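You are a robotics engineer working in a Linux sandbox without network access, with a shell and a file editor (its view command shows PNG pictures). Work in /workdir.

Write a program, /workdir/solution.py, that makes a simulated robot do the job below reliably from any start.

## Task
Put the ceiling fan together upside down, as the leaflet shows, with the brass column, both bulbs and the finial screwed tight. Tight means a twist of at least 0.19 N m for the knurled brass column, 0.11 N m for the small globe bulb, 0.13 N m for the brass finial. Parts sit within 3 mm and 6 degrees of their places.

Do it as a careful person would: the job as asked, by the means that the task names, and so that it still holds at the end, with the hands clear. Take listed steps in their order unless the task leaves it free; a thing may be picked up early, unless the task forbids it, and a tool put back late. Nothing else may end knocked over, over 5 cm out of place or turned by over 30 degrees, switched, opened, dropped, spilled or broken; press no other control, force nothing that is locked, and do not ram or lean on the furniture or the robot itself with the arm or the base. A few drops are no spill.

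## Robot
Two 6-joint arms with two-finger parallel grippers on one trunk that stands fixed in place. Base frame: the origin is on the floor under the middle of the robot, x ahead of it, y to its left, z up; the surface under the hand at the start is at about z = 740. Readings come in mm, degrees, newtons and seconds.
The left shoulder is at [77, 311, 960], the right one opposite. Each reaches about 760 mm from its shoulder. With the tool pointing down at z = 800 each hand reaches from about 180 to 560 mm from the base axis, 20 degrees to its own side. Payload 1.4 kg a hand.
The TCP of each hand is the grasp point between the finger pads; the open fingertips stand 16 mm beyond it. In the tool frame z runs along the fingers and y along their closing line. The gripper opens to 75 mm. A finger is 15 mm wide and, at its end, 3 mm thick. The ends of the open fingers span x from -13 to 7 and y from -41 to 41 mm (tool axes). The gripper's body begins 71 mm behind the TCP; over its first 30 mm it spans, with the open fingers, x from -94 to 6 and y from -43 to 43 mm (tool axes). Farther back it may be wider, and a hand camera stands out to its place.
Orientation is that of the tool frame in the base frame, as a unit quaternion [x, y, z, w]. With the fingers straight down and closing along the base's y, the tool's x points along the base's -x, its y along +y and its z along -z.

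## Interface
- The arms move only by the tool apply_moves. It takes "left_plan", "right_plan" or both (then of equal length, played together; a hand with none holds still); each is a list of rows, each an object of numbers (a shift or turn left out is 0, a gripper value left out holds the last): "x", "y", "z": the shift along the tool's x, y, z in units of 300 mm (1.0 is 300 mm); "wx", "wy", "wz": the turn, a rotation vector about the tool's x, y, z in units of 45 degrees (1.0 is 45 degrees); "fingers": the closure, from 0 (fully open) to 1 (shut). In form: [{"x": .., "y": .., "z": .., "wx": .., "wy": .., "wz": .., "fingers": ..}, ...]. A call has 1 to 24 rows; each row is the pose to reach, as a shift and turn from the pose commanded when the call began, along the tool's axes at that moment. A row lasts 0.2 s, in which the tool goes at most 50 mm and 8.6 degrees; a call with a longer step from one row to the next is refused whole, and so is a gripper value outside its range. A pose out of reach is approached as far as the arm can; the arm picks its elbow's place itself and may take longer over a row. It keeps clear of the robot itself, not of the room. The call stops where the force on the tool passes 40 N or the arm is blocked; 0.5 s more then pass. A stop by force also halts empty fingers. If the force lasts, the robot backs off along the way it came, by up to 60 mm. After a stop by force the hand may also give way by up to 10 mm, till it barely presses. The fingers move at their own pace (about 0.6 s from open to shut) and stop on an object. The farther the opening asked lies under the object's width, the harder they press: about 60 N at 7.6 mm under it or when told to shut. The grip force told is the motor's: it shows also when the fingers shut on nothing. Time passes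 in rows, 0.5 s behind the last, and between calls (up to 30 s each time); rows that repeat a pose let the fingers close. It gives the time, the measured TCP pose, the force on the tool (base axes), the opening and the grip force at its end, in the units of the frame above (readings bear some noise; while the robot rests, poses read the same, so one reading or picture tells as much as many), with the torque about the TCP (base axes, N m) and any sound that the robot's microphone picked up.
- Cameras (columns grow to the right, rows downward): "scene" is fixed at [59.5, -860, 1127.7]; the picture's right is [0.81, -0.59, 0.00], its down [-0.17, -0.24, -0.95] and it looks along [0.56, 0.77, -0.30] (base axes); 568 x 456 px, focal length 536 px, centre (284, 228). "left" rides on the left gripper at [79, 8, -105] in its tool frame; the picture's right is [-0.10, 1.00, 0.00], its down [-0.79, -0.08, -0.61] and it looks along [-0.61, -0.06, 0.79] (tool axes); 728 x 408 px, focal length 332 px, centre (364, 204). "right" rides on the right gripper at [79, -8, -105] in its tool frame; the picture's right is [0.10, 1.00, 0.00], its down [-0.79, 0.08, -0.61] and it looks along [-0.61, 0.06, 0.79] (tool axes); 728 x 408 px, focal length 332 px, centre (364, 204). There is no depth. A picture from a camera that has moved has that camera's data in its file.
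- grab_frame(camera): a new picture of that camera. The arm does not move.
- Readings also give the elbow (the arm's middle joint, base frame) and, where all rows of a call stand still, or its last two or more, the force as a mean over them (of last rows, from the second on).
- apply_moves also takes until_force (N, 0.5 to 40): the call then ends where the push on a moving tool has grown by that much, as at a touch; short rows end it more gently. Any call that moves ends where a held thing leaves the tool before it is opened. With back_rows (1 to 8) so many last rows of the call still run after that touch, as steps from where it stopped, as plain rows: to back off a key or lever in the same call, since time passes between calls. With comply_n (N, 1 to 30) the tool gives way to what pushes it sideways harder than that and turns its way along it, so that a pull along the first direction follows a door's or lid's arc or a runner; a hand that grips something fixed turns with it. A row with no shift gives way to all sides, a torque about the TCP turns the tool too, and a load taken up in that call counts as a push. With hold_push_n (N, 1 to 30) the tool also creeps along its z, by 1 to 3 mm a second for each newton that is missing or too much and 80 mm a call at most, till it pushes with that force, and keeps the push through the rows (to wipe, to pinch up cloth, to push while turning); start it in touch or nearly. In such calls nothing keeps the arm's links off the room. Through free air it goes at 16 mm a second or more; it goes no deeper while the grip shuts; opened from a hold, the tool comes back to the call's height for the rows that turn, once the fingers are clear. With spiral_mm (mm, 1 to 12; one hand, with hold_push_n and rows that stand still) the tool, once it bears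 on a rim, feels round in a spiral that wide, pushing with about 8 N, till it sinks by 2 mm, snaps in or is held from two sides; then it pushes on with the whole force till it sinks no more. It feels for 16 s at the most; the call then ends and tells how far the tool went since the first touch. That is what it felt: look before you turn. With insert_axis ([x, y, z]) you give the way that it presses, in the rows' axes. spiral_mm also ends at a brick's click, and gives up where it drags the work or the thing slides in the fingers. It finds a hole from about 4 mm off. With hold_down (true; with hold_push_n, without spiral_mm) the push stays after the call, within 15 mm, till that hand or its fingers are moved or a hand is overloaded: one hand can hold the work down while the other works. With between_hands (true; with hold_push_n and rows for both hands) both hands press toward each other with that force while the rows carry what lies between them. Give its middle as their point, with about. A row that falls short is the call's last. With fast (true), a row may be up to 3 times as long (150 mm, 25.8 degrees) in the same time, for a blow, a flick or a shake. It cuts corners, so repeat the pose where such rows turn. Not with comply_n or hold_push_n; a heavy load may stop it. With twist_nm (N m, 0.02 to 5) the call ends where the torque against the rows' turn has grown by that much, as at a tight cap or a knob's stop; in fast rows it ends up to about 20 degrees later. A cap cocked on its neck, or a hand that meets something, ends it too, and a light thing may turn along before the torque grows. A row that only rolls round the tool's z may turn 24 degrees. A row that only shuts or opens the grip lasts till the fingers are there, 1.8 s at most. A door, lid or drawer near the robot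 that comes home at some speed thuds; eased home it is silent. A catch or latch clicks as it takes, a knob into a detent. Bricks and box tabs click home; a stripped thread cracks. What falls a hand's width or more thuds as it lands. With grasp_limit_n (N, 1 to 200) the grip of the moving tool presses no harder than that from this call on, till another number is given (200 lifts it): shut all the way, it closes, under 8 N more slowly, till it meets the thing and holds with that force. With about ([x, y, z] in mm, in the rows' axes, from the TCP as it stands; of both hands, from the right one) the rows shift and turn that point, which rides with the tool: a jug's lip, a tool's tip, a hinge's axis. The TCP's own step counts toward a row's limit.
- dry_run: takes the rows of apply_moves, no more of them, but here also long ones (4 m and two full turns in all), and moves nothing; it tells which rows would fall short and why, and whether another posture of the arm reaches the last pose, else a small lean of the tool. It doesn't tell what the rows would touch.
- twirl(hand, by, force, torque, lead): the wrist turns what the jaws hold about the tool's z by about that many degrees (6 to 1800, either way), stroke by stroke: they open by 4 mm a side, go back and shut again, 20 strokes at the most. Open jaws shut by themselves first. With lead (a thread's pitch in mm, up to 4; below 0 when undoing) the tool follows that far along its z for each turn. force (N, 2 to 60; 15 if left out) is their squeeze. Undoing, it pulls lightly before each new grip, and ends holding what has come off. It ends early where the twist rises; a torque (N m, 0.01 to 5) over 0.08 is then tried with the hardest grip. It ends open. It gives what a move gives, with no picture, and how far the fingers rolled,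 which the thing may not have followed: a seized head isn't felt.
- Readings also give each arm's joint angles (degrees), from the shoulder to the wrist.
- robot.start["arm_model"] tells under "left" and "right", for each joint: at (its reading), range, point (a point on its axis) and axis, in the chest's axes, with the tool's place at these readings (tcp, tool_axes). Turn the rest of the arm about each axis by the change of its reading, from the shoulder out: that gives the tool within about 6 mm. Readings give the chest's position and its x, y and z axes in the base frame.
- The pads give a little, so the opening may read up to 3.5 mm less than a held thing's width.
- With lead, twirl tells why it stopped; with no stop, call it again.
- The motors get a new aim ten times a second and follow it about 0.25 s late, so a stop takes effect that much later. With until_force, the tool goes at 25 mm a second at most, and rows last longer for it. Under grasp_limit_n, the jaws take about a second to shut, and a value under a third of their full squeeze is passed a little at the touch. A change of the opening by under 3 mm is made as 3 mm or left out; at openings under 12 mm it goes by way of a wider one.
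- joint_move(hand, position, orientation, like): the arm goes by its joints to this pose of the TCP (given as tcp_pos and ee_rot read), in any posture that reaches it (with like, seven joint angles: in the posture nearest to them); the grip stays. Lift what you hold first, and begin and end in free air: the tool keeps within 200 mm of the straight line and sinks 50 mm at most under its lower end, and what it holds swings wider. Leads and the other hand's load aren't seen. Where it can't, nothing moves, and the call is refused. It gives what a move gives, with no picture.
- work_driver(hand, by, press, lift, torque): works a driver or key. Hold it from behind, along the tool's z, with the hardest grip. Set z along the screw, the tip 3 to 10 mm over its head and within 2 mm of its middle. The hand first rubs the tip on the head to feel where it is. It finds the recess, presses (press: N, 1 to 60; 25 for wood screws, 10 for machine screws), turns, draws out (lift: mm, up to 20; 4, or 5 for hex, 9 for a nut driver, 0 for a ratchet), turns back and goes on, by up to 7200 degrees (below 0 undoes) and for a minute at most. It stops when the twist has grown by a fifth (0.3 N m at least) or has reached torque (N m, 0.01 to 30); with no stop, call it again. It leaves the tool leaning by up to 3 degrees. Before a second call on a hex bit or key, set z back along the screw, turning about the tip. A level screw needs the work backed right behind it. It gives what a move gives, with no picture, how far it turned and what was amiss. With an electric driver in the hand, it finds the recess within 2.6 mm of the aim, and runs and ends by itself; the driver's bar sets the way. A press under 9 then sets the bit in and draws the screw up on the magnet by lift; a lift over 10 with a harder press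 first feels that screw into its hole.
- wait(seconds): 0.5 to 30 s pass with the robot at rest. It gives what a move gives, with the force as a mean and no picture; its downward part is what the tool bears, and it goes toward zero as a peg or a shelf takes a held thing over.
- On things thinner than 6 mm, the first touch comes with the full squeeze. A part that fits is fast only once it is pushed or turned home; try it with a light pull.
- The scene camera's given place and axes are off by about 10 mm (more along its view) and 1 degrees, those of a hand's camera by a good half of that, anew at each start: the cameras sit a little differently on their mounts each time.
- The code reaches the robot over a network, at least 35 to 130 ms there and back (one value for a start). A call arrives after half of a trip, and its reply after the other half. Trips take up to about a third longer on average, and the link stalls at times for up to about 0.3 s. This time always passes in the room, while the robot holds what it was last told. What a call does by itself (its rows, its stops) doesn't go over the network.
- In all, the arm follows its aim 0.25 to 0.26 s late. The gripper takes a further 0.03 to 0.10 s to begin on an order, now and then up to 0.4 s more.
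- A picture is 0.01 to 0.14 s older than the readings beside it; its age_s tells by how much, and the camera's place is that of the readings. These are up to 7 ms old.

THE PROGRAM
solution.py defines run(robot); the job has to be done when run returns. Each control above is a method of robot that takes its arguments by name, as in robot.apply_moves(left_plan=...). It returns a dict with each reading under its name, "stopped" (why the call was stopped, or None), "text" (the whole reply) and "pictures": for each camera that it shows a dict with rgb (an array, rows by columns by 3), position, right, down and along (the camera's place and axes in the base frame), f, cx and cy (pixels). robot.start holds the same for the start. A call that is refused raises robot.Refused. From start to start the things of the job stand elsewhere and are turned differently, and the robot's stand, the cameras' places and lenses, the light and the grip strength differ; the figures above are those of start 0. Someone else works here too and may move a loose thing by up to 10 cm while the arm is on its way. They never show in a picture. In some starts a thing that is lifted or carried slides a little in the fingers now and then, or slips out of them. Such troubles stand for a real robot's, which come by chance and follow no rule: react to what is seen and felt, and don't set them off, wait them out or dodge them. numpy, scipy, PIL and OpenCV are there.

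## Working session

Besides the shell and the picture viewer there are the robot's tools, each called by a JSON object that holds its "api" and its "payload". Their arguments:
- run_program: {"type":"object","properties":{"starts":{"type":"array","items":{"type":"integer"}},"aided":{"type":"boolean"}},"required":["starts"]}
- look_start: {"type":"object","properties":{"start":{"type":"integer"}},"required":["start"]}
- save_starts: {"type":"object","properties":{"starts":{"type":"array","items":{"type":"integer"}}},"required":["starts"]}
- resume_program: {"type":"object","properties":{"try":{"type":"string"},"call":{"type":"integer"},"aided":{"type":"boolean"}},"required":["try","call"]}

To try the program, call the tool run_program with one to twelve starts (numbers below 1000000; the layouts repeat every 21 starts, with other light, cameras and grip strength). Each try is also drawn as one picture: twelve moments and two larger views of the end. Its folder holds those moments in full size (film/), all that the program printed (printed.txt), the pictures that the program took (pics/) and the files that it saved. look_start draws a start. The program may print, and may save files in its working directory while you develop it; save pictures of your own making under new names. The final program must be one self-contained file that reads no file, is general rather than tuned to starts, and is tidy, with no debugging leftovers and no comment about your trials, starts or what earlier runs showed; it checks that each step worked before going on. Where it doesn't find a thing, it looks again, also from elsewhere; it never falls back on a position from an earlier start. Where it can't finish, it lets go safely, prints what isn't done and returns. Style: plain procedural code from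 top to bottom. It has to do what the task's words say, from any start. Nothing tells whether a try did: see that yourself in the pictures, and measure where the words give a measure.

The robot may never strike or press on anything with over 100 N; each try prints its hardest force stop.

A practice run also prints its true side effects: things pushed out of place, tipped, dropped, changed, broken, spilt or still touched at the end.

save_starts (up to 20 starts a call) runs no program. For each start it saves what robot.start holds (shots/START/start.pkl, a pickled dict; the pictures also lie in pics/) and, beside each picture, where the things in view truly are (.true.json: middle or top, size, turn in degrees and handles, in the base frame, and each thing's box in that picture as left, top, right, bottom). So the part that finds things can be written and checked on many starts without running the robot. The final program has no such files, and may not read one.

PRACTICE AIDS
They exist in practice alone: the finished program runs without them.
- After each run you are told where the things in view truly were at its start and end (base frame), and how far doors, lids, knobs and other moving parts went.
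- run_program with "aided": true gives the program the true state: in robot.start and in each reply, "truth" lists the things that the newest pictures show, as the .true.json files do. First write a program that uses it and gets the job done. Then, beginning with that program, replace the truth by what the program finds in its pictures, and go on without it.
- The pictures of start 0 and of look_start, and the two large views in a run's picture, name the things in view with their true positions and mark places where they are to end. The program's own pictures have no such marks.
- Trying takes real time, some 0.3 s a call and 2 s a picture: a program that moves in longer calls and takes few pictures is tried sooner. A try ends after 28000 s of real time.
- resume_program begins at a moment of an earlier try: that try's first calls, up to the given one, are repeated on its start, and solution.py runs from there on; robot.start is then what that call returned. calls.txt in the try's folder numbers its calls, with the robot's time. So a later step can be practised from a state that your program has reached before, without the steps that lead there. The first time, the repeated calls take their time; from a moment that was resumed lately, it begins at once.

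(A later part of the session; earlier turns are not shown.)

```bash
cd /workdir; cat src/a_geom.py src/b_shapes.py src/c_parts.py
```

```text
from functools import lru_cache
from types import SimpleNamespace

import cv2
import numpy as np
from scipy.linalg import block_diag
from scipy.sparse.csgraph import dijkstra
from scipy.spatial import ConvexHull
from scipy.spatial.transform import Rotation

X, Y, Z = np.eye(3)
job = SimpleNamespace()     # all that is known of the robot and the parts


class Failed(Exception):
    """A step that did not work."""


# ---------------------------------------------------------------- geometry
# Poses are 4 x 4 matrices, or stacks of them; lengths are in mm and angles in degrees.

def length(v):
    return np.linalg.norm(v, axis=-1)


def unit(v):
    v = np.asarray(v, float)
    return v / np.maximum(length(v), 1e-9)[..., None]


def shift(x, y=None, z=None):
    vector = np.asarray(x if y is None else (x, y, z), float)
    pose = np.tile(np.eye(4), vector.shape[:-1] + (1, 1))
    pose[..., :3, 3] = vector
    return pose


def turn(vector, about=None):
    """The rotation by a rotation vector, about the origin or a given point."""
    vector = np.asarray(vector, float)
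    pose = shift(0 * vector)
    matrices = Rotation.from_rotvec(np.radians(vector.reshape(-1, 3))).as_matrix()
    pose[..., :3, :3] = matrices.reshape(vector.shape + (3,))
    return pose if about is None else shift(about) @ pose @ shift(-np.asarray(about))


def spin(axis, angles, about=None):
    return turn(np.multiply.outer(angles, axis), about)


def turn_of(pose):
    return np.degrees(Rotation.from_matrix(pose[..., :3, :3]).as_rotvec())


def nudge(six, about=(0, 0, 0)):
    """A turn about a point and a shift, as one pose."""
    return shift(six[..., :3]) @ turn(six[..., 3:], about)


def six_of(pose):
    return np.concatenate([pose[..., :3, 3], turn_of(pose)], -1)


def inv(pose):
    return np.linalg.inv(pose)


def rotate(pose, vectors):
    return np.asarray(vectors, float) @ pose[..., :3, :3].swapaxes(-1, -2)


def apply(pose, points):
    turned = rotate(pose, points)
    return turned + (pose[..., :3, 3] if np.ndim(points) == 1 else pose[..., None, :3, 3])


def heading(v):
    return np.degrees(np.arctan2(v[..., 1], v[..., 0]))


def toward(angle):
    angle = np.radians(angle)
    return np.stack([np.cos(angle), np.sin(angle), 0 * angle], -1)


def wrap(angle, period=360.0):
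    return (angle + period / 2) % period - period / 2


def angle_between(a, b):
    return np.degrees(np.arccos(np.clip((unit(a) * unit(b)).sum(-1), -1, 1)))


def tool_pose(point, yaw, pitch):
    """Fingers down at pitch 0, and level toward yaw at pitch 90."""
    return shift(point) @ spin(Z, yaw) @ spin(Y, 180 - np.asarray(pitch))


# ---------------------------------------------------------------- shapes
# A shape lists what a camera can see of a part: points on its sharp edges
# (place, tangent, both faces' normals, spacing, tone), points on the outline
# of its round bodies, and convex solids that hide what lies behind them.
# The tone is -1 for a body darker than its surroundings, else 0.

def edge_points(a, b, normal_1, normal_2, step, tone):
    count = max(1, int(length(b - a) / step + 0.37))
    along = ((np.arange(count) + 0.5) / count)[:, None]
    rest = np.r_[unit(b - a), normal_1, normal_2, length(b - a) / count, tone]
    return np.hstack([a + along * (b - a), np.tile(rest, (count, 1))])


def hull_planes(points):
    planes = ConvexHull(points).equations
    return planes[np.sort(np.unique(planes.round(4) + 0.0, axis=0, return_index=True)[1])]


def prism(bottom, top, step=3.0, tone=0, solid=True, sides=True):
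    """A body between two polygons, both listed anticlockwise from above."""
    bottom, top = np.asarray(bottom, float), np.asarray(top, float)
    up = unit(np.cross(top - top.mean(0), np.roll(top, -1, 0) - top).sum(0))
    walls = unit(np.cross(np.roll(bottom, -1, 0) - bottom, top - bottom))
    edges = []
    for i, wall in enumerate(walls):
        k = (i + 1) % len(walls)
        edges.append(edge_points(top[i], top[k], wall, up, step, tone))
        edges.append(edge_points(bottom[i], bottom[k], wall, -up, step, tone))
        if sides:
            edges.append(edge_points(bottom[i], top[i], wall, walls[i - 1], step, tone))
    return dict(edges=np.vstack(edges), rounds=[], solids=[np.vstack([bottom, top])] if solid else [])


def rectangle(x0, x1, half_y, z):
    return np.array([[x0, -half_y, z], [x1, -half_y, z], [x1, half_y, z], [x0, half_y, z]], float)


def block(x0, x1, half_y, z0, z1, **options):
    return prism(rectangle(x0, x1, half_y, z0), rectangle(x0, x1, half_y, z1), **options)


def outline(corners, facing=Z, step=2.5):
    """A closed line on a face, such as the mouth of a hole."""
    pairs = zip(corners, np.roll(corners, -1, 0))
    return dict(edges=np.vstack([edge_points(a, b, facing, facing, step, 0) for a, b in pairs]), rounds=[], solids=[])


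def circle(radius, z, normal_1=(0, 1), normal_2=None, step=2.5, tone=0):
    """A round edge; its faces' normals are given as (outward, upward)."""
    count = 4 * max(3, int(1.57 * radius / step + 0.37))
    out = toward(np.arange(count) * 360 / count)
    normals = [out * n[0] + Z * n[1] for n in (normal_1, normal_1 if normal_2 is None else normal_2)]
    rest = np.tile([2 * np.pi * radius / count, tone], (count, 1))
    return dict(edges=np.hstack([out * radius + Z * z, np.cross(Z, out), *normals, rest]), rounds=[], solids=[])


def lathe(profile, sharp=(), step=2.5, tone=0, solid=True):
    """A convex round body from (radius, z) pairs, upward; sharp lists the pairs that are edges."""
    profile = np.asarray(profile, float)
    runs = np.diff(profile, axis=0)
    normals = np.vstack([[0, -1], unit(runs[:, ::-1] * [1, -1]), [0, 1]])
    rows = []
    for start, run, normal in zip(profile, runs, normals[1:]):
        count = max(1, int(length(run) / step + 0.37))
        rows += [np.r_[start + run * (k + 0.5) / count, normal, length(run) / count, tone] for k in range(count)]
    ring = toward(np.arange(0, 360, 22.5))
    corners = np.vstack([ring * max(r, 0.1) + Z * z for r, z in profile])
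    body = dict(edges=np.zeros((0, 14)), rounds=[(np.eye(4), np.array(rows))], solids=[corners] if solid else [])
    return join(body, *[circle(*profile[i], normals[i], normals[i + 1], step, tone) for i in sharp])


def cylinder(radius, z0, z1, **options):
    return lathe([(radius, z0), (radius, z1)], sharp=(0, 1), **options)


def bulk(shape):
    """The shape as an obstacle only, with no lines."""
    return dict(shape, edges=shape["edges"][:0], rounds=[])


def moved(shape, pose):
    edges = shape["edges"].copy()
    edges[:, :12] = rotate(pose, edges[:, :12].reshape(-1, 3)).reshape(-1, 12)
    edges[:, :3] += pose[:3, 3]
    return dict(edges=edges, rounds=[(pose @ at, rows) for at, rows in shape["rounds"]],
                solids=[apply(pose, corners) for corners in shape["solids"]])


def join(*shapes):
    return dict(edges=np.vstack([s["edges"] for s in shapes]), rounds=sum((s["rounds"] for s in shapes), []),
                solids=sum((s["solids"] for s in shapes), []))


def contour(shape, eye):
    """Points, tangents, outward normals, spacings and tones of the shape's lines, and which ones face the eye."""
    edges = shape["edges"]
    sight = unit(eye - edges[:, :3])
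    facing_1, facing_2 = (sight * edges[:, 6:9]).sum(1), (sight * edges[:, 9:12]).sum(1)
    rim = np.minimum(facing_1, facing_2) < 0
    rows = [np.c_[edges[:, :6], edges[:, 6:9] + edges[:, 9:12], edges[:, 12], edges[:, 13] * rim]]
    shown = [np.maximum(facing_1, facing_2) > 0.06]
    for at, profile in shape["rounds"]:
        local = apply(inv(at), eye)
        radius, z, outward, upward = profile[:, :4].T
        cosine = (radius - upward * (local[2] - z) / np.maximum(outward, 1e-3)) / max(np.hypot(*local[:2]), 1e-3)
        for side in (-1, 1):
            angle = np.arctan2(local[1], local[0]) + side * np.arccos(np.clip(cosine, -1, 1))
            out = np.c_[np.cos(angle), np.sin(angle), 0 * angle]
            points = apply(at, out * radius[:, None] + Z * z[:, None])
            normals = rotate(at, out * outward[:, None] + Z * upward[:, None])
            rows.append(np.c_[points, unit(np.cross(normals, eye - points)), normals, profile[:, 4:]])
            shown.append(np.abs(cosine) < 1)
    for centre, radius in shape.get("balls", ()):
        ray, lean = unit(eye - centre), radius / length(eye - centre)
        first = unit(np.cross(ray, [0.3, 0.5, 0.8]))
        normals = toward(np.arange(0, 360, 10)) @ [first, np.cross(ray, first), ray] * np.sqrt(1 - lean ** 2) + lean * ray
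        rows.append(np.c_[centre + radius * normals, unit(np.cross(normals, ray)), normals, np.tile([radius / 6, 0], (36, 1))])
        shown.append(np.ones(36, bool))
    return np.vstack(rows), np.concatenate(shown)


def hulls(shape):
    """The planes, middle and radius of each solid."""
    if "hulls" not in shape:
        shape["hulls"] = [(hull_planes(c), c.mean(0), length(c - c.mean(0)).max()) for c in shape["solids"]]
    return shape["hulls"]


def hidden(points, eye, shape, margin):
    """Which points lie behind the shape's solids, grown by a margin; all in the shape's frame."""
    behind = np.zeros(len(points), bool)
    rays = eye - points
    ways = unit(rays)
    for planes, middle, radius in hulls(shape):
        offset = middle - eye
        near = np.flatnonzero((offset @ offset - (ways @ offset) ** 2 < (radius + margin) ** 2) & ~behind)
        if len(near):
            depth = margin - points[near] @ planes[:, :3].T - planes[:, 3]
            rate = rays[near] @ planes[:, :3].T
            reach = depth / np.where(np.abs(rate) < 1e-9, 1e-9, rate)
            enter = np.where(rate < 0, reach, 0).max(1)
            leave = np.where(rate >= 0, reach, 1).min(1)
            behind[near] = np.maximum(enter, 0) < np.minimum(leave, 1)
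    return behind


def skin(shape, step):
    """Points spread over the faces of the shape's solids."""
    points = []
    for corners in shape["solids"]:
        for a, b, c in corners[ConvexHull(corners).simplices]:
            count = int(2 * max(length(b - a), length(c - a), length(c - b)) / step) + 1
            u, v = np.tril_indices(count + 1)
            points.append(a + np.outer(u, b - a) / count + np.outer(v, c - b) / count)
    points = np.vstack([*shape["solids"], *points])
    return points[np.unique(np.floor(points / step), axis=0, return_index=True)[1]]


# ---------------------------------------------------------------- the parts and the hands
# A round part has its origin at the middle of its lower end, as it sits in the fan.

TABLE, FELT = 740.0, 749.0
SOCKET_AT, SOCKET_TOP, COLLAR_TOP, SPINDLE_TOP, STUD_TOP = 52.0, 85.5, 100.6, 160.0, 172.0
LAMP_AT, LAMP_TOP = 47.1, 24.9
DOWEL = np.array([-190.0, 45, 0])


def motor_shape():
    socket = join(block(-13.7, 13.7, 12.7, 61.9, SOCKET_TOP, tone=-1), outline(rectangle(-9.2, 9.2, 7.8, SOCKET_TOP)))
    return join(bulk(lathe([(66.5, 0), (86.2, 20), (86.2, 43), (70.1, 61.9)])),
                circle(86.2, 29, (1, 0), step=6), circle(86.2, 36.7, (1, 0), step=6),
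                circle(70.1, 61.9, step=5), cylinder(20, 61.9, COLLAR_TOP),
                *[moved(socket, spin(Z, angle) @ shift(SOCKET_AT * X)) for angle in (45, 135, 225, 315)],
                block(-5.87, 5.87, 5.87, COLLAR_TOP, 157.6, tone=-1),
                lathe([(4.4, SPINDLE_TOP), (4.4, STUD_TOP)], sharp=(1,)))


def paddle_shape():
    """Its origin is where the peg leaves the bar, which runs along x."""
    root = 10.7 * toward(np.array([180, 210, 240, 270])) + [63.3, -23.7, 0]
    tip = 34.6 * toward(np.array([270, 292, 315, 338, 360])) + [222.5, -10, 0]
    half = np.vstack([root, tip])
    rim = np.vstack([half, half[::-1] * [1, -1, 1]])
    blade = moved(prism(rim - 3.8 * Z, rim, step=5, sides=False), shift(-0.85 * Z) @ spin(X, 11.6))
    bar = prism(rectangle(-9.6, 126.6, 8.6, 0), rectangle(-9.2, 126.2, 8.2, 12.3))
    return join(bar, block(-8, 8, 6.5, -20, 0), blade)


def pan_shape():
    lamp = join(cylinder(10.2, 3, LAMP_TOP, tone=-1), circle(7.4, LAMP_TOP))
    return join(bulk(cylinder(83.3, 0, 3)), circle(83.3, 11.2, (1, 0), (0, 1), step=5), circle(83.3, 0, (1, 0), step=5),
                block(-16, 16, 16, 3, 25.9), outline(rectangle(-6.1, 6.1, 6.1, 25.9)),
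                moved(lamp, shift(LAMP_AT * Y)), moved(lamp, shift(-LAMP_AT * Y)))


def bulb_shape():
    globe = 16 * toward(np.arange(-30, 91, 10))[:, :2] + [0, 38.6]
    body = join(lathe([(5.3, 1), (5.3, 11)], sharp=(0,)), bulk(lathe([(5.3, 11), (6.9, 18.3)])),
                lathe([(6.9, 18.3), globe[0]]), bulk(lathe(globe)))
    return dict(body, balls=[(38.6 * Z, 16)])


def board_shape():
    """The felt board, with the stands and blocks on it; its origin is at the middle of its top."""
    stand = block(-13.9, 13.9, 12.5, 0, 24.4)
    rest = join(block(-14.8, 14.8, 14.8, 0, 15.8), circle(6.6, 15.8))
    return join(block(-245, 245, 520, -9, 0, step=12, solid=False),
                *[moved(stand, shift(-200.3, y, 0)) for y in (-450, -325, 325, 450)],
                moved(rest, shift(-40, -170, 0)), moved(rest, shift(0, -235, 0)),
                moved(bulk(cylinder(4, 0, 8)), shift(DOWEL)))


SHAPES = dict(
    board=board_shape(), motor=motor_shape(), paddle=paddle_shape(), pan=pan_shape(), bulb=bulb_shape(),
    cover=join(lathe([(67.9, 0), (67.9, 2.8), (28.4, 10.8)], step=4), circle(67.9, 2.8, step=5),
               cylinder(27, 10.8, 33.8), circle(9.5, 33.8)),
    column=join(lathe([(12.05, 0), (12.05, 54.3), (10.5, 56)], sharp=(0, 2)), lathe([(2.74, 56), (2.74, 99.5), (1.5, 100.9)])),
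    shade=join(lathe([(77.8, 0), (77.9, 25), (77.3, 45), (70.8, 63), (57.2, 78), (31.1, 87), (18.8, 89.9)],
                     sharp=(0,), step=5), cylinder(18.85, 89.9, 104.1), circle(3.15, 104.1)),
    washer=join(cylinder(17, 0, 8.8, tone=-1), circle(4.1, 8.8)),
    finial=join(lathe([(12, 0), (12, 14), (8.5, 19.7), (3.9, 22.3)], sharp=(0,), step=2), circle(4.15, 0, (0, -1)),
                lathe([(3.9, 22.6), (4.6, 25.9), (0.5, 29.6)], step=2)))
MIDDLES = dict(board=0 * Z, motor=85 * Z, paddle=80 * X, pan=15 * Z, bulb=36 * Z, cover=20 * Z, column=35 * Z,
               shade=85 * Z, washer=4.4 * Z, finial=9 * Z)
WEIGHTS = dict(paddle=0.9, cover=1.4, pan=1.6, column=0.9, bulb=0.2, shade=1.4, washer=0.1, finial=0.4)


def kind_of(name):
    return name.split()[0]


def mirror(hand):
    return np.array([1, 1 if hand == "left" else -1, 1])


def nominal_mount(hand):
    """The pose of the hand's camera in the tool's frame."""
    side = mirror(hand)[1]
    mount = shift(79, 8 * side, -105)
    axes = np.c_[[-0.1 * side, 1, 0], [-0.79, -0.08 * side, -0.61], [-0.61, -0.06 * side, 0.79]]
    mount[:3, :3] = Rotation.from_matrix(axes).as_matrix()
    return mount


def finger_outline(hand, opening):
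    """The lines of the open fingers as the hand's own camera sees them, each with the finger on one side."""
    runs = [(1, [(4.8, 2, 15.9), (4.8, 6.9, -11.1), (5, 21.8, -47.1), (3.4, 23.8, -51), (2.7, 24.2, -65)]),
            (1, [(-46.1, 1, -28.1), (-8.4, -1, 13.7), (5, -0.4, 16.9)]),
            (1, [(5.7, -31.6, -63.3), (5.5, -9.5, -63.2)]),
            (-1, [(-62, -25.8, -61.4), (5.4, -25.5, -61.4), (5.6, -25.4, -53.5), (5.3, -8, -11.2), (5, -3.5, 15.4),
                  (4.3, -1.2, 17.5), (-8.2, -0.6, 14.8), (-56, -3.3, -39.2)]),
            (0, [(-1.7, -17.9, -69.8), (-1.7, 1.9, -69.8)])]
    edges = []
    for side, corners in runs:
        corners = (np.array(corners) + Y * side * opening / 2) * mirror(hand)
        for a, b in zip(corners, corners[1:]):
            sight = unit(nominal_mount(hand)[:3, 3] - a)
            out = unit(np.cross(sight, b - a)) * mirror(hand)[1]
            edges.append(edge_points(a, b, unit(out + sight), unit(out - sight), 2.5, -1))
    return dict(edges=np.vstack(edges), rounds=[], solids=[])


@lru_cache(maxsize=None)
def gripper_shape(opening):
    """The fingers and the gripper's body, in the tool's frame."""
    sections = np.array([[(x, y, z) for x in (back, 5.5) for y in (0, thick)] for z, back, thick in
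                         [(16, -9, 2.5), (-11, -31, 7), (-35, -53, 17), (-50, -80, 24), (-62, -94, 25.5)]])
    pieces = [np.vstack(pair) + Y * opening / 2 for pair in (sections[:2], sections[1:4], sections[3:])]
    body = block(-94, 6, 45, -101, -62)
    return dict(bulk(body), solids=pieces + [piece * [1, -1, 1] for piece in pieces] + body["solids"])


def wrist_shape(hand):
    """The gripper's motor and the camera on its rod, in the tool's frame."""
    return bulk(join(moved(cylinder(32, -200, -101), shift(-44 * X)), block(-15, 85, 10, -140, -115),
                     moved(block(-12, 12, 12, -24, -1.5), nominal_mount(hand))))


WRISTS = {hand: wrist_shape(hand) for hand in ("left", "right")}
ARM_SHAPES = {1: bulk(block(-35, 35, 45, 0, 300)), 3: bulk(block(-80, 35, 38, -30, 105)),
              2: bulk(prism(rectangle(-95, 35, 45, -35), rectangle(-95, -25, 42, 280)))}
```

```bash
cd /workdir; cat src/g_room.py src/h_move.py
```

```text
# ---------------------------------------------------------------- room to move
# Scenes are lists of (shape, pose) that an arm has to keep clear of.

PEDESTAL = bulk(block(-200, 160, 500, 600, 870))
FELT_BODY = bulk(block(-245, 245, 520, -30, 0))
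TABLE_BODY = bulk(block(-400, 600, 900, -40, TABLE - FELT))
WALL = bulk(block(-600, 600, 100, -9, 95))


def other_hand(hand):
    return HANDS[hand == "left"]


def ground():
    return [(FELT_BODY, pose_of_frame("board")), (TABLE_BODY, pose_of_frame("board"))]


def body_of(name, pose=None):
    return SHAPES[kind_of(name)], pose_of_frame(name) if pose is None else pose


def scene_of(without=(), arm=None):
    """The standing parts, what may lie beyond the board's sides and back, and an arm with its load."""
    scene = [body_of(name) for name in parts()
             if name not in without and (job.frames[name][0] not in HANDS or job.frames[name][0] == arm)]
    walls = pose_of_frame("board") @ np.array([shift(795 * Y), shift(-795 * Y), shift(420 * X) @ spin(Z, 90)])
    return scene + [(PEDESTAL, np.eye(4))] + [(WALL, pose) for pose in walls] + (arm_shapes(arm) if arm else [])


def skin_of(shape):
    if "skin" not in shape:
        shape["skin"] = skin(shape, 30 if any(shape is link for link in ARM_SHAPES.values()) else 9)
    return shape["skin"]


def gaps(points, scene, reach):
    """For each row of points, its least distance to the scene, up to reach."""
    least = np.full(len(points), float(reach))
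    rows, points = np.repeat(np.arange(len(points)), points.shape[1]), points.reshape(-1, 3)
    order = np.argsort(points[:, 2])
    rows, points = rows[order], points[order]
    for shape, pose in scene:
        corners = apply(pose, np.vstack(shape["solids"]))
        low, high = corners.min(0) - reach, corners.max(0) + reach
        below = points[:np.searchsorted(points[:, 2], high[2])]
        near = np.flatnonzero(((below > low) & (below < high)).all(1))
        local = apply(inv(pose), points[near])
        for planes, middle, radius in hulls(shape) if len(near) else []:
            close = np.flatnonzero(length(local - middle) < radius + reach)
            np.minimum.at(least, rows[near[close]], (local[close] @ planes[:, :3].T + planes[:, 3]).max(1))
    return least


def points_of(bodies, links):
    return np.concatenate([apply(links[:, link] @ pose, skin_of(shape)) for shape, link, pose in bodies], 1)


def clearance(hand, angles, scene, reach=30):
    """The room that the arm and its load have in each of these postures."""
    points = points_of(bodies_of(hand)[1:], true_links(hand, np.reshape(angles, (-1, 6))))
    return gaps(points.astype(np.float32), scene + ground(), reach).reshape(np.shape(angles)[:-1])


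def comfort(hand, stages, scene, close, opening):
    """How well the empty hand can pass through stages of poses, from 0 (not at all) to 1.

    The fingertips have to keep well off the scene, but may come near the ground and the close bodies.
    """
    close = close + ground()
    angles = angles_for(hand, np.asarray(stages))
    ease = ((leeway(angles).min(0) - 1) / 12).clip(0, 1)
    least = np.ones(len(ease))
    for postures in angles:
        able = np.flatnonzero(ease * least)
        if len(able):
            links = true_links(hand, postures[able])
            points = points_of(bodies_of(hand, opening)[1:5], links).astype(np.float32)
            tips = length(points[0] - links[0, 6, :3, 3]) < opening / 2 + 18
            rooms = [(gaps(points[:, tips], close, 3) - 0.3) / 2, (gaps(points[:, tips], scene, 8) - 1) / 7,
                     (gaps(points[:, ~tips], scene + close, 12) - 2) / 10]
            least[able] = np.minimum(least[able], np.clip(rooms, 0, 1).prod(0))
    return ease * least


def leeway(angles):
    """How far a posture is from the joints' limits."""
    return np.minimum(angles - LOWEST, HIGHEST - angles).min(-1)


def between(a, b, step):
    """Postures from a to b, without a, at most step degrees apart."""
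    count = int(np.abs(b - a).max() / step) + 1
    return a + (b - a) * np.arange(1, count + 1)[:, None] / count


def straight(a, b, step=4.0):
    """Poses on the straight way from a to b, without a."""
    way, swing = b[:3, 3] - a[:3, 3], turn_of(b @ inv(a))
    count = int(max(length(way), 2 * length(swing)) / step) + 1
    part = np.arange(1, count + 1)[:, None] / count
    return shift(way * part) @ turn(swing * part, a[:3, 3]) @ a


def route(hand, goal):
    """A path of postures to the goal that keeps clear of everything, by a lazily checked road map."""
    scene, ends = scene_of(arm=other_hand(hand)), np.array([job.angles[hand], goal])
    room = clearance(hand, ends, scene)
    tools = true_links(hand, ends)[:, 6]
    lifted = angles_for(hand, shift(np.outer([25, 50, 90, 150], Z))[:, None] @ tools)
    lifted = np.vstack([*lifted, *(ends - np.outer([6, 15, 30], np.eye(6)[1])[:, None])])
    dice = np.random.default_rng(0)
    around = ends[0] + dice.random((160, 1)) * (ends[1] - ends[0]) + dice.normal(size=(160, 6)) * 18 - [0, 18, 0, 0, 0, 0]
    nodes, checked = ends, {}
    for more, wanted in ((ends[:0], 20), (lifted, 20), (around[:40], 20), (around[40:], 20), (ends[:0], 6)):
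        more = more[leeway(more) > -5].clip(LOWEST, HIGHEST)
        nodes = np.vstack([nodes, more[clearance(hand, more, scene) > 15] if len(more) else more])
        costs = 10 + length((nodes[:, None] - nodes) * [1.5, 1.5, 1.2, 0.7, 0.7, 0.5])
        for _ in range(40):
            for a, b in [pair for pair, least in checked.items() if least < wanted]:
                costs[a, b] = costs[b, a] = np.inf
            before = dijkstra(costs, indices=1, return_predecessors=True)[1]
            if before[0] < 0:
                break
            stops = [0]
            while stops[-1] != 1:
                stops.append(before[stops[-1]])
            for pair in zip(stops, stops[1:]):
                if pair not in checked:
                    path = between(*nodes[list(pair)], 2.5)
                    away = length(true_links(hand, path)[:, None, 6, :3, 3] - tools[:, :3, 3])
                    rooms = clearance(hand, path, scene, reach=20)
                    checked[pair] = np.where(rooms < (room - 2 + 0.15 * away).min(1), rooms, 20).min()
                if checked[pair] < wanted:
                    break
            else:
                return nodes[stops[1:]]
    raise Failed("no free way for the %s arm" % hand)


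# ---------------------------------------------------------------- moving the soft arms
# A joint is a spring with friction, so its aim has to lead the wanted angle: by the friction
# in the direction of motion, by its speed, and by the torque that it is to give.

STIFFNESS = np.array([1.4, 1.4, 1.4, 0.175, 0.175, 0.175])      # N m per degree
FRICTION = np.array([0.5, 0.05, 0.3, 0.65, 0.62, 0.6])          # degrees
LOAD_FRICTION = np.array([0, 0.155, 0.13, 0.15, 0.15, 0])       # degrees per N m
SAG = np.array([0, -0.15, -0.2, 0.1, 0, 0])                     # degrees
LEAD = np.array([0.06, 0.06, 0.06, 0.18, 0.2, 0.2])             # seconds
ROW = 0.2                                                       # seconds


def tool_of(hand):
    return pose_of_frame(hand)


def aim_at_rest(hand):
    """Makes the commanded pose known again, by commanding the one that the hand has."""
    pose = link_poses(hand, job.angles[hand])[6]
    job.aims[hand] = pose
    try:
        take_readings(job.robot.joint_move(hand=hand, position=pose[:3, 3].tolist(),
                                           orientation=Rotation.from_matrix(pose[:3, :3]).as_quat().tolist()))
    except job.robot.Refused:
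        pass


def play(hand, aims, **options):
    """Sends joint aims as rows, adding rows where a step would be too long."""
    poses = [job.aims[hand]]
    for pose in link_poses(hand, np.clip(aims, LOWEST - [0, 0, 7, 0, 0, 0], HIGHEST))[:, 6]:
        step = six_of(inv(poses[-1]) @ pose)
        count = int(max(length(step[:3]) / 48, length(step[3:]) / 8.3)) + 1
        poses += [poses[-1] @ nudge(step * k / count) for k in range(1, count)] + [pose]
    for first in range(1, len(poses), 24):
        rows = six_of(inv(poses[first - 1]) @ np.array(poses[first:first + 24])) / [300, 300, 300, 45, 45, 45]
        plan = [dict(zip(("x", "y", "z", "wx", "wy", "wz"), row)) for row in rows.tolist()]
        take_readings(job.robot.apply_moves(**{hand + "_plan": plan}, **options))
        job.aims[hand] = poses[first + len(plan) - 1]
        if job.reply["stopped"]:
            reason = job.reply["stopped"]
            aim_at_rest(hand)
            raise Failed("the %s arm was stopped: %s" % (hand, reason))


def drive(hand, angles, push=0 * Z, twist=0.0, free=True):
    """Takes the joints through one posture a row, pressing with a force and a twist about the vertical.

    It leaves them at rest. After a free move it learns how much more lead each joint needs hereabouts.
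    """
    moves = np.diff(np.vstack([job.angles[hand], angles]), axis=0)
    sides, run = np.sign(moves.round(3)) * (np.abs(moves).sum(0) > 0.15), np.abs(moves[0])
    for k in range(1, len(sides)):
        sides[k] = np.where(sides[k], sides[k], sides[k - 1])
        run = np.abs(moves[k]) + run * (sides[k] == sides[k - 1])
    more = job.more_lead[hand] * np.exp(-np.abs(angles - job.angles[hand]) / 30)[:, None]
    poses = link_poses(hand, angles)
    torques = joint_torques(poses, poses[:, 6, :3, 3], push[..., None, :], twist * Z) - load_torques(hand, poses)
    resting = angles + torques / STIFFNESS + SAG + more.mean(1)
    friction = FRICTION + LOAD_FRICTION * np.abs(weight_torques(hand, angles)) + (more[:, 1] - more[:, 0]) / 2
    moving = resting + friction * sides
    speeds = (moves + np.vstack([moves[1:], np.zeros(6)])) / 2 / ROW
    job.more_lead[hand] = more[-1]
    play(hand, np.vstack([moving + LEAD * speeds, moving[-1], moving[-1], resting[-1]]))
    if free:
        short = (angles[-1] - job.angles[hand]).clip(-0.7, 0.7) * (run > 0.55)
        more[-1, (sides[-1] > 0) * 1, range(6)] += short * [0.6, 0.7, 0.7, 0.4, 0.4, 0.5]
        job.more_lead[hand] = more[-1].clip(-1, 1)


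def follow(hand, path, pace=1.0, **options):
    """Moves through a path of postures, easing in and out."""
    corners = np.vstack([job.angles[hand], path])
    path = np.vstack([corners[0]] + [between(a, b, 2.0) for a, b in zip(corners, corners[1:])])
    tools = link_poses(hand, path)[:, 6]
    steps = six_of(inv(tools[:-1]) @ tools[1:])
    rows = np.maximum.reduce([length(steps[:, :3]) / 34, length(steps[:, 3:]) / 6.5, np.abs(np.diff(path, axis=0)).max(1) / 8])
    gone = np.r_[0, np.cumsum(rows + 1e-6)] / pace
    count = int(gone[-1]) + 2
    speed = np.minimum(np.minimum(np.arange(count) + 0.7, np.arange(count)[::-1] + 0.5) / 2, 1)
    marks = np.cumsum(speed) / speed.sum() * gone[-1]
    drive(hand, np.array([np.interp(marks, gone, joint) for joint in path.T]).T, **options)


def settle(hand, goal, joints=(0, 1, 2, 3, 4, 5)):
    """Backs these joints off and brings them to a nearby goal from above, the same way each time."""
    chosen = np.isin(range(6), joints)
    backs = np.outer([0.8, 1, 1, 0.55, 0.2, 0], [0.6, 0.8, 0.8, 1.2, 1.1, 1.1])
    drive(hand, np.where(chosen, goal - backs, job.angles[hand]))


def slide(hand, tool, pace=0.5, **options):
    """Moves the tool straight to a pose."""
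    follow(hand, angles_for(hand, straight(tool_of(hand), tool)), pace, **options)


def travel(hand, angles):
    if np.abs(angles - job.angles[hand]).max() > 0.5:
        follow(hand, route(hand, angles), free=False)


def pause(seconds=0.5):
    take_readings(job.robot.wait(seconds=seconds))


def set_fingers(hand, opening, squeeze=200):
    take_readings(job.robot.apply_moves(**{hand + "_plan": [dict(fingers=1 - opening / 75)]}, grasp_limit_n=squeeze))


def picture_from(hand):
    return prepare(job.robot.grab_frame(camera=hand)["pictures"][hand])


def viewpoint(hand, target, score, scene, distances, pitches, swept=()):
    """A posture from which the hand's camera has a free view of the target points, and that scores well."""
    middle = target.mean(0)
    yaw, pitch, distance = (a.ravel() for a in np.meshgrid(
        heading(middle - SHOULDERS[hand]) + np.arange(-90, 91, 15), pitches, distances))
    tools = tool_pose(0 * Z, yaw, pitch)
    eyes = middle - rotate(tools, [-0.37, 0, 0.93]) * distance[:, None]
    tools[:, :3, 3] = eyes - rotate(tools, job.frames[hand + " camera"][1][:3, 3])
    angles = angles_for(hand, tools)
    scores = score(eyes) - np.abs(angles - job.angles[hand]).max(1) / 400
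    order = np.flatnonzero(leeway(angles) > 4)
    best = (-np.inf, None)
    for k in order[np.argsort(-scores[order])]:
        if scores[k] > best[0] and clearance(hand, angles[k], [*scene, *swept]) >= 25:
            behind = np.zeros(len(target), bool)
            for shape, pose in scene:
                behind |= hidden(apply(inv(pose), target), apply(inv(pose), eyes[k]), shape, -0.5)
            best = max(best, (scores[k] - 2 * behind.mean(), angles[k]), key=lambda pair: pair[0])
    return best[1]
```

```bash
cd /workdir; cat src/j_plan.py src/k_look.py
```

```text
# ---------------------------------------------------------------- choosing grasps and places
# A grasp is a pose of the tool in the part's frame. For each kind: the point gripped, where that lies between the
# pads, the part's width there, the squeeze, the step between like grasps round it, and the hand's pitches, best first.
# A seat is a place in the fan: its height on the part that carries it, how far above that the hole is entered,
# how deep the part then sinks freely, how far above it the way down begins, the point of the part that enters,
# how far off that may be, and the play of the seated part.
# A thread has its tight twist, the squeeze for that, how far below the grip it is rolled and how far that sinks it.

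def grip(point, pad, width, opening, squeeze, step, pitches):
    return SimpleNamespace(point=point, pad=np.array(pad), width=width, opening=opening, squeeze=squeeze,
                           step=step, pitches=pitches)


def seat(carrier, height, entry, depth, above, tip, slack, play):
    return SimpleNamespace(carrier=carrier, height=height, entry=entry, depth=depth, above=above, tip=tip * Z,
                           slack=slack, play=np.repeat(play, [2, 1, 2, 1]))


def thread(tight, squeeze, below, advance):
    return SimpleNamespace(tight=tight, squeeze=squeeze, below=below, advance=advance)


GRIPS = dict(motor=grip(125 * Z, (-4, 0, 3), 12, 40, 200, 90, (44, 52, 36, 60)),
             paddle=grip(26 * X + 8 * Z, (-3, 0, 6), 17, 38, 200, 180, (-12, -16, -8, -20, -4, 0, 6, 13, 20)),
             cover=grip(26 * Z, (-3, 0, 6), 54, 72, 60, 15, (48, 54, 42, 36, 60)),
             pan=grip(18.5 * Z, (-3, 0, 5), 32, 48, 60, 90, (48, 52, 44, 56, 38)),
             column=grip(34 * Z, (-3, 0, 8), 24, 46, 60, 15, (48, 54, 42, 60, 66, 72, 78)),
             bulb=grip(38.6 * Z, (-2, 0, 4), 32, 46, 40, 15, (58, 64, 52, 70, 46)),
             shade=grip(99.5 * Z, (-1, 0, 8), 38, 60, 60, 15, (60, 64, 56, 68, 50)),
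             washer=grip(8.8 * Z, (0, 0, 11), 34, 52, 30, 15, (46, 50, 42, 38)),
             finial=grip(11 * Z, (-1, 0, 9), 24, 42, 40, 15, (68, 62, 74, 56, 50)))
SEATS = dict(paddle=seat("motor", SOCKET_TOP + 0.8, 20.2, 20, 45, -21, 0.7, (2, 3, 2.5, 3)),
             cover=seat("motor", COLLAR_TOP, 71.4, 71, 100, 0, 1.5, (1, 0.4, 0.3, 1)),
             pan=seat("motor", 134.4, 37.6, 37, 65, 0, 0.8, (0.3, 0.4, 0.4, 2)),
             column=seat("motor", 160.3, 11.7, 2.2, 40, 0, 0.8, (0.4, 1, 0.5, 1)),
             bulb=seat("pan", 11.2, 13.2, 6.6, 38, 1, 1, (0.6, 1.5, 1, 1)),
             shade=seat("column", -22.8, 36, 36, 140, 88, 0.5, (0.4, 0.7, 1.5, 1)),
             washer=seat("column", 81.3, 19.6, 19, 45, 0, 0.7, (0.8, 0.7, 1, 1)),
             finial=seat("column", 90.2, 10.7, 4, 35, 0, 0.8, (0.4, 1, 1, 1)))
THREADS = dict(column=thread(0.19, 200, 9, 1.1), bulb=thread(0.11, 45, 8, 1.8), finial=thread(0.13, 200, 0, 0.7))
ORDER = ["paddle 1", "paddle 2", "paddle 3", "paddle 4", "cover", "pan", "column", "bulb 1", "bulb 2", "shade",
         "washer", "finial"]
LIFTS = np.array([0, 25, 55])
STROKE = 21.0                           # how far a finger slides along a part that it rolls
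SWING = 22.0                            # how far a hand swings round a part that it grips and turns
SITE = np.array([478, 0, FELT])         # where both arms can work round the fan's axis


def is_round(name):
    return GRIPS[kind_of(name)].step < 90


def level(name):
    """Turns a round part's frame about its axis, so that its x points down or else ahead."""
    parent, pose = job.frames[name]
    if is_round(name):
        job.frames[name] = (parent, pose @ spin(Z, heading((0.1 * X - Z) @ pose_of_frame(name)[:3, :3])))


def fitting_grasps(name):
    """The grasps with which a part can be put into the fan, and the merit of each."""
    own = GRIPS[kind_of(name)]
    yaw, rank = (a.ravel() for a in np.meshgrid(np.arange(0, 360, own.step), range(len(own.pitches))))
    return tool_pose(own.point, yaw, np.array(own.pitches)[rank]) @ shift(-own.pad), 0.88 ** rank


def moving_grasps(name):
    """The grasps with which a part can be moved to another spot, and the merit of each."""
    own, pose, (grasps, merit) = GRIPS[kind_of(name)], pose_of_frame(name), fitting_grasps(name)
    if not is_round(name):
        return grasps, merit
    hands = [(pitch, 0, own.pad, 1) for pitch in (0, 15, 30, 42, 50)]
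    if kind_of(name) == "bulb":
        hands += [(pitch, roll, np.array([3, 0, depth]), 0.8 - depth / 30) for depth in (6, 9, 12)
                  for pitch, roll in ((52, 0), (55, 0), (57, 15), (57, -15), (59, 25), (59, -25))]
    grasps, merits = [grasps], [0.8 * merit]
    for pitch, roll, pad, worth in hands:
        tools = tool_pose(apply(pose, own.point), heading(pose[:3, 1]) + np.arange(0, 360, 10), pitch)
        more = inv(pose) @ tools @ spin(Z, roll) @ shift(-pad)
        askew = np.abs(more[:, 2, 1])
        keep = askew < (0.94 if kind_of(name) == "bulb" else 0.2)
        grasps.append(more[keep])
        merits.append(worth * (1 - askew[keep] ** 2))
    return np.vstack(grasps), np.concatenate(merits)


def retreat(tools):
    """The way along which a tool comes to a grasp and leaves it."""
    return unit(Z - 0.7 * tools[..., :3, 2])


def grasp_comfort(hand, name, pose, grasps, scene=None):
    """How well the open hand gets to each grasp of a part at this pose; a straight wrist and level jaws are best."""
    tools, scene = pose @ grasps, scene_of([name]) if scene is None else scene
    stages = shift(np.multiply.outer(LIFTS, retreat(tools))) @ tools
    merit = (1 - np.abs(joint_angles(hand, tools)[:, 4:]).sum(1) / 500) * (1 - np.abs(tools[:, 2, 1]))
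    return merit * comfort(hand, stages, scene, [body_of(name, pose)], GRIPS[kind_of(name)].opening)


def comfort_at_fan(hand, name, stages):
    fan = ["motor", *job.done]
    return comfort(hand, stages, scene_of([name, *fan]), [body_of(part) for part in fan], GRIPS[kind_of(name)].width + 12)


def seat_poses(name):
    """The poses in which a part may sit in its seat, in the base frame."""
    carrier, pose = job.seats[name]
    return pose_of_frame(carrier) @ pose @ spin(Z, np.arange(0, 360, dict(paddle=360, pan=180).get(kind_of(name), 10)))


def seating_stages(name, poses):
    """The poses that a part passes through on its way into a seat, from the last to the first."""
    own = SEATS[kind_of(name)]
    steps = shift(np.outer([own.entry - own.depth, own.entry, own.above + 10], Z))
    steps = [steps[0] @ spin(Z, -SWING), *steps] if kind_of(name) in THREADS else steps
    return np.array([poses @ step for step in steps])


def best_seat_pose(hand, name, grasp):
    """The comfort and the pose of the best way to seat a part that is held with this grasp."""
    poses = seat_poses(name)
    wrist = np.abs(joint_angles(hand, poses @ grasp)[:, 4:]).sum(1)
    scores = comfort_at_fan(hand, name, seating_stages(name, poses) @ grasp) * (1 - wrist / 400)
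    return scores.max(), poses[scores.argmax()]


def best_fitting_grasp(name):
    """The score, hand and grasp with which a part is best taken from where it is and seated."""
    level(name)
    grasps, merit = fitting_grasps(name)
    best = (0, None, None)
    for hand in HANDS:
        scores = merit * grasp_comfort(hand, name, pose_of_frame(name), grasps)
        for k in np.argsort(-scores)[:12]:
            if scores[k] > best[0]:
                found = (scores[k] * best_seat_pose(hand, name, grasps[k])[0], hand, grasps[k])
                best = max(best, found, key=lambda plan: plan[0])
    return best


def fan_at(pose, paddles=(-125, -35, 55, 145)):
    """The motor with paddles in these sockets, as a scene."""
    sockets = spin(Z, list(paddles)) @ shift(SOCKET_AT, 0, SOCKET_TOP) if len(paddles) else []
    return [(SHAPES["motor"], pose)] + [(SHAPES["paddle"], pose @ socket) for socket in sockets]


def swept_by_fan():
    """What the motor and its paddles will yet pass through, as a scene."""
    if all(name in job.done for name in ORDER[:4]):
        return []
    way = [body for pose in straight(pose_of_frame("motor"), job.site, 25) for body in fan_at(pose, ())]
    return way + fan_at(job.site, (-150, -137, -125, *range(-95, 146, 15)))


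def later_comfort(name, pose):
    """How well a part at this pose can be taken when its turn comes."""
    gone = ["motor", *ORDER[:ORDER.index(name) + 1]]
    scene = scene_of([name]) if kind_of(name) == "paddle" else scene_of(gone) + fan_at(job.site)
    grasps, merit = fitting_grasps(name)
    return max((merit * grasp_comfort(hand, name, pose, grasps, scene)).max() for hand in HANDS)


def gap_of(name, poses, scene, reach):
    return gaps(apply(np.reshape(poses, (-1, 4, 4)), skin_of(SHAPES[kind_of(name)])), scene, reach)


def free_poses(hand, name):
    """Poses in which a part could be laid on the felt near an arm, the roomiest first."""
    board = pose_of_frame("board")
    size = 45 if kind_of(name) == "paddle" else length(skin_of(SHAPES[kind_of(name)])[:, :2]).max()
    spots = apply(board, grid(200 - size, 480 - size, 20))
    out = length((spots - SHOULDERS[hand])[:, :2])
    able = (out > 270) & (out < 480 + 2 * size)
    spots, out = spots[able], out[able]
    scene = scene_of([name]) + swept_by_fan() + job.shunned
    room = gaps(spots[:, None] + np.outer([8, 22, 50, 85], Z), scene, size + 60) - size
    poses = []
    for _ in range(7 if len(spots) else 0):
        k = np.argmax(room - np.abs(out - 380) / 8)
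        if room[k] > 15:
            yaws = heading(spots[k] - SHOULDERS[hand]) + np.array([0, 30, -30, 60, -60, 90, -90, 135, -135, 180])
            poses += [pose for rest, _ in RESTS[kind_of(name)] for pose in shift(spots[k]) @ spin(Z, yaws) @ rest]
        room[length(spots - spots[k]) < 45] = -np.inf
    poses = np.reshape(poses, (-1, 4, 4))
    if not len(poses):
        return poses
    on_board = (np.abs(apply(inv(board) @ poses, skin_of(SHAPES[kind_of(name)]))[..., :2]) < [240, 515]).all((1, 2))
    return poses[on_board & (gap_of(name, poses, scene, 10) >= 10)]


def best_move(name, hands, grasps, merits):
    """The score, hand, grasp and new pose with which a part is best laid down for later.

    The merits tell for each hand how good each grasp is to begin with.
    """
    best = (0, None, None, None)
    for hand, merit in zip(hands, merits):
        good = np.argsort(-merit)[:16]
        for pose in free_poses(hand, name) if merit.max() > best[0] else []:
            scores = merit[good] * grasp_comfort(hand, name, pose, grasps[good])
            if scores.max() > best[0]:
                found = (scores.max() * (0.02 + later_comfort(name, pose)), hand, grasps[good[scores.argmax()]], pose)
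                best = max(best, found, key=lambda plan: plan[0])
            if best[0] > 0.5 * merit.max():
                break
    return best


def choose_site():
    """Where to stand the motor: near the best spot and, if it can be, clear of the other parts."""
    spots = SITE + grid(45, 30, 3)
    costs = length(spots - SITE)
    costs[length(spots - apply(pose_of_frame("board"), DOWEL)) < 88] = np.inf
    for name in NAMES[1:]:
        costs += 12 * (gap_of(name, shift(-spots) @ pose_of_frame(name), fan_at(np.eye(4), ()), 20) < 9)
    job.site = shift(spots[costs.argmin()])


def best_stand(name, nominal):
    """The motor's pose, near the nominal one, in which a paddle is best put into its socket."""
    shifts, turns = grid(36, 36, 12), np.arange(-12, 13, 4)
    poses = (shift(shifts)[:, None] @ nominal @ spin(Z, turns)).reshape(-1, 4, 4)
    scores, (grasps, merit) = np.zeros(len(poses)), fitting_grasps(name)
    stages = shift(np.outer([0, SEATS["paddle"].above + 10], Z))[:, None] @ poses @ job.seats[name][1]
    for hand in HANDS:
        ease = leeway(angles_for(hand, stages[:, :, None] @ grasps)).min(0).clip(0, 14)
        scores = np.maximum(scores, (ease * merit * grasp_comfort(hand, name, pose_of_frame(name), grasps)).max(1))
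    scores = (scores + 0.01) * (1 - length(shifts)[:, None] / 150 - np.abs(turns) / 100).ravel()
    scores[length(poses[:, :3, 3] - apply(pose_of_frame("board"), DOWEL)) < 88] = 0
    others = [part for part in NAMES[1:] if is_loose(part) and part != name]
    sockets = [heading(job.seats[part][1][:3, 3]) for part in job.done]
    for k in np.argsort(-scores)[:40]:
        way = [body for pose in straight(pose_of_frame("motor"), poses[k], 20) for body in fan_at(pose, sockets)]
        way += fan_at(poses[k], [heading(job.seats[name][1][:3, 3])])
        if all(gap_of(part, pose_of_frame(part), way, 10) > 6 for part in others):
            return poses[k]
    return nominal


def best_shove(goal):
    """The hand and the grasp that take the motor farthest toward a pose, and how far along the way that is."""
    now, (grasps, merit) = pose_of_frame("motor"), fitting_grasps("motor")
    way, best = straight(now, goal, 12), (0, None, None, None)
    for hand in HANDS:
        scores = merit * grasp_comfort(hand, "motor", now, grasps)
        eased = np.minimum.accumulate(leeway(angles_for(hand, way[:, None] @ grasps)), 0) > 6
        gains = eased.mean(0) ** 2 * np.sqrt(scores)
        k = gains.argmax()
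        if gains[k] > best[0]:
            best = (gains[k], hand, grasps[k], way[eased[:, k].sum() - 1])
    return best[1:]


def best_turning_grasp(name):
    """The hand and the grasp that have most room to roll a part down its thread, and the grasp to tighten it."""
    grasps, merit = fitting_grasps(name)
    ahead = shift(unit(grasps[:, :3, 2] * [1, 1, 0]) * STROKE - THREADS[kind_of(name)].below * Z)
    best = (0, None, None, None)
    for hand in HANDS:
        wrist = np.abs(joint_angles(hand, pose_of_frame(name) @ grasps)[:, 4:]).sum(1)
        for back in (0, SWING):
            stages = [pose @ step @ grasps for pose in (pose_of_frame(name), seat_pose(name))
                      for step in (ahead, spin(Z, back), spin(Z, back - SWING))]
            scores = np.sqrt(merit) * comfort_at_fan(hand, name, stages) * (1 - wrist / 250 - back / 200)
            found = (scores.max(), hand, grasps[scores.argmax()], spin(Z, back) @ grasps[scores.argmax()])
            best = max(best, found, key=lambda plan: plan[0])
    if best[1] is None:
        raise Failed("no hand has room to turn the %s" % name)
    return best[1:]


# ---------------------------------------------------------------- looking

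def look(hand, *names):
    """Learns from a new picture where the fan and these parts are. Returns the fit of the last one."""
    picture = picture_from(hand)
    return [sight(picture, hand, name) for name in ["motor", "board", *job.done, *names]][-1]


def is_loose(name):
    return name in job.frames and job.frames[name][0] == "board"


def forget(name):
    job.last_seen[name] = apply(pose_of_frame(name), middle_of(name))
    del job.frames[name]


def scan(hand, sought=None):
    """Looks in a new picture for every part, and anew for those that have left their places and for the sought one."""
    picture = picture_from(hand)
    for name in ["motor", "board", *NAMES[1:]]:
        if name not in job.frames:
            hunt(picture, hand, name)
        elif name == sought and is_loose(name):
            seek(picture, hand, name)
        elif name == "board" or job.frames[name][0] not in HANDS:
            seen = sight(picture, hand, name)
            if is_loose(name) and seen.share < 0.25 and seen.amount > plain_amount(name):
                seek(picture, hand, name)


def seek(picture, camera, name):
    """Finds a loose part again, whether or not it has been moved. One that is gone is forgotten."""
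    pose = job.frames[name][1]
    if name == "motor":
        kept = job.cov.copy()
        loosen(name, [45, 45, 0, 0, 0, 10])
        if sight(picture, camera, name, 0.5).share < 0.5:
            job.cov = kept
        return
    places = [("board", pose, resting_place(name, pose)[2])]
    seen = try_places(picture, camera, name, places)
    if seen.share < 0.65:
        places += [resting_place(name, other) for other in likely_poses(picture, camera, name)
                   if length(apply(other, middle_of(name)) - apply(pose, middle_of(name))) < 140]
        seen = try_places(picture, camera, name, places, favour=0.1)
    if sight(picture, camera, name, 0.35).share < 0.35 and seen.amount > plain_amount(name):
        job.frames[name] = ("board", pose)
        forget(name)


def park(hand):
    """Takes an arm up beside the body, from where its camera overlooks its side of the board."""
    travel(hand, angles_for(hand, tool_pose(np.array([300, 350, 1020]) * mirror(hand), 0, 10)))


def survey():
    """Looks the board over with both hands."""
    for hand in HANDS:
        for point, yaw, pitch in [((340, 130, 1020), -20, 5), ((500, 230, 1020), -10, 25), ((470, 400, 1000), 10, 20)]:
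            travel(hand, angles_for(hand, tool_pose(point * mirror(hand), yaw * mirror(hand)[1], pitch)))
            scan(hand)
        park(hand)
        scan(hand)


def find(name):
    """Looks closely at one patch of the table after another till a part is found."""
    spots = apply(pose_of_frame("board"), grid(190, 540, 95)) + 12 * Z
    while name not in job.frames and len(spots):
        spot = spots[length(spots - job.last_seen.get(name, SITE)).argmin()]
        spots = spots[length(spots - spot) > 100]
        hand = HANDS[int(spot[1] < 0)]
        park(other_hand(hand))
        angles = viewpoint(hand, spot + grid(40, 40, 40), lambda eyes: unit(eyes - spot)[:, 2] - length(eyes - spot) / 500,
                           scene_of(arm=other_hand(hand)), distances=(250, 320, 400), pitches=(0, 15, 35, 50, 65))
        if angles is not None:
            travel(hand, angles)
            scan(hand)
    if name not in job.frames:
        raise Failed("the %s is nowhere to be seen" % name)


def grips(hand, name):
    return -5 < job.reply[hand + "_opening"] - GRIPS[kind_of(name)].width < 3.5


def sight_held(picture, camera, name):
    """Learns how a held part sits in the fingers, where it may have slid."""
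    hand, hold = job.frames[name]
    loosen(name, [0.3, 0.05, 0.3, 0.1, 0.4, 0.1])
    kept, seen = job.cov.copy(), fit(picture, camera, name)
    lower_down = shift(-3 * tool_of(hand)[2, :3] * [1, 0, 1]) @ hold
    slid = try_places(picture, camera, name, [(hand, lower_down, [7, 0.7, 7, 2, 7, 2])])
    if slid.share < max(0.4, seen.share + (0.18 if camera == hand else 0.05)) or slid.amount < 0.7 * seen.amount:
        job.frames[name], job.cov = (hand, hold), kept
    return sight(picture, camera, name)


def check_hold(hand, name, camera=None):
    """Makes sure that the hand still holds the part, and looks at the part and the fan."""
    if not grips(hand, name):
        raise Failed("the %s has left the hand" % name)
    camera = camera or hand
    picture = picture_from(camera)
    for part in ["motor", "board", *job.done]:
        sight(picture, camera, part)
    sight_held(picture, camera, name)


def watch(hand, name, pose):
    """Takes a hand to where its camera sees the other one seat a part at this pose, from the side."""
    holder, own = other_hand(hand), SEATS[kind_of(name)]
    mouth = apply(pose, own.tip) + own.entry * Z
    across = unit(pose_of_frame(holder + " camera")[:3, 3] - mouth)
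    ways = true_links(holder, posture_for(holder, name, seating_stages(name, pose)[:-1]))
    swept = [(shape, links[link] @ at) for links in ways for shape, link, at in bodies_of(holder)]

    def score(eyes):
        rays = unit(eyes - mouth)
        return -length(eyes - mouth) / 300 - np.abs(rays @ across) - np.abs(rays[:, 2] - 0.25)

    angles = viewpoint(hand, mouth + np.vstack([grid(8, 8, 16), 8 * Z, 16 * Z]), score, scene_of(arm=holder),
                       distances=(190, 215, 250, 320, 400), pitches=(20, 35, 50, 65, 80, 95), swept=swept)
    if angles is not None:
        travel(hand, angles)
```

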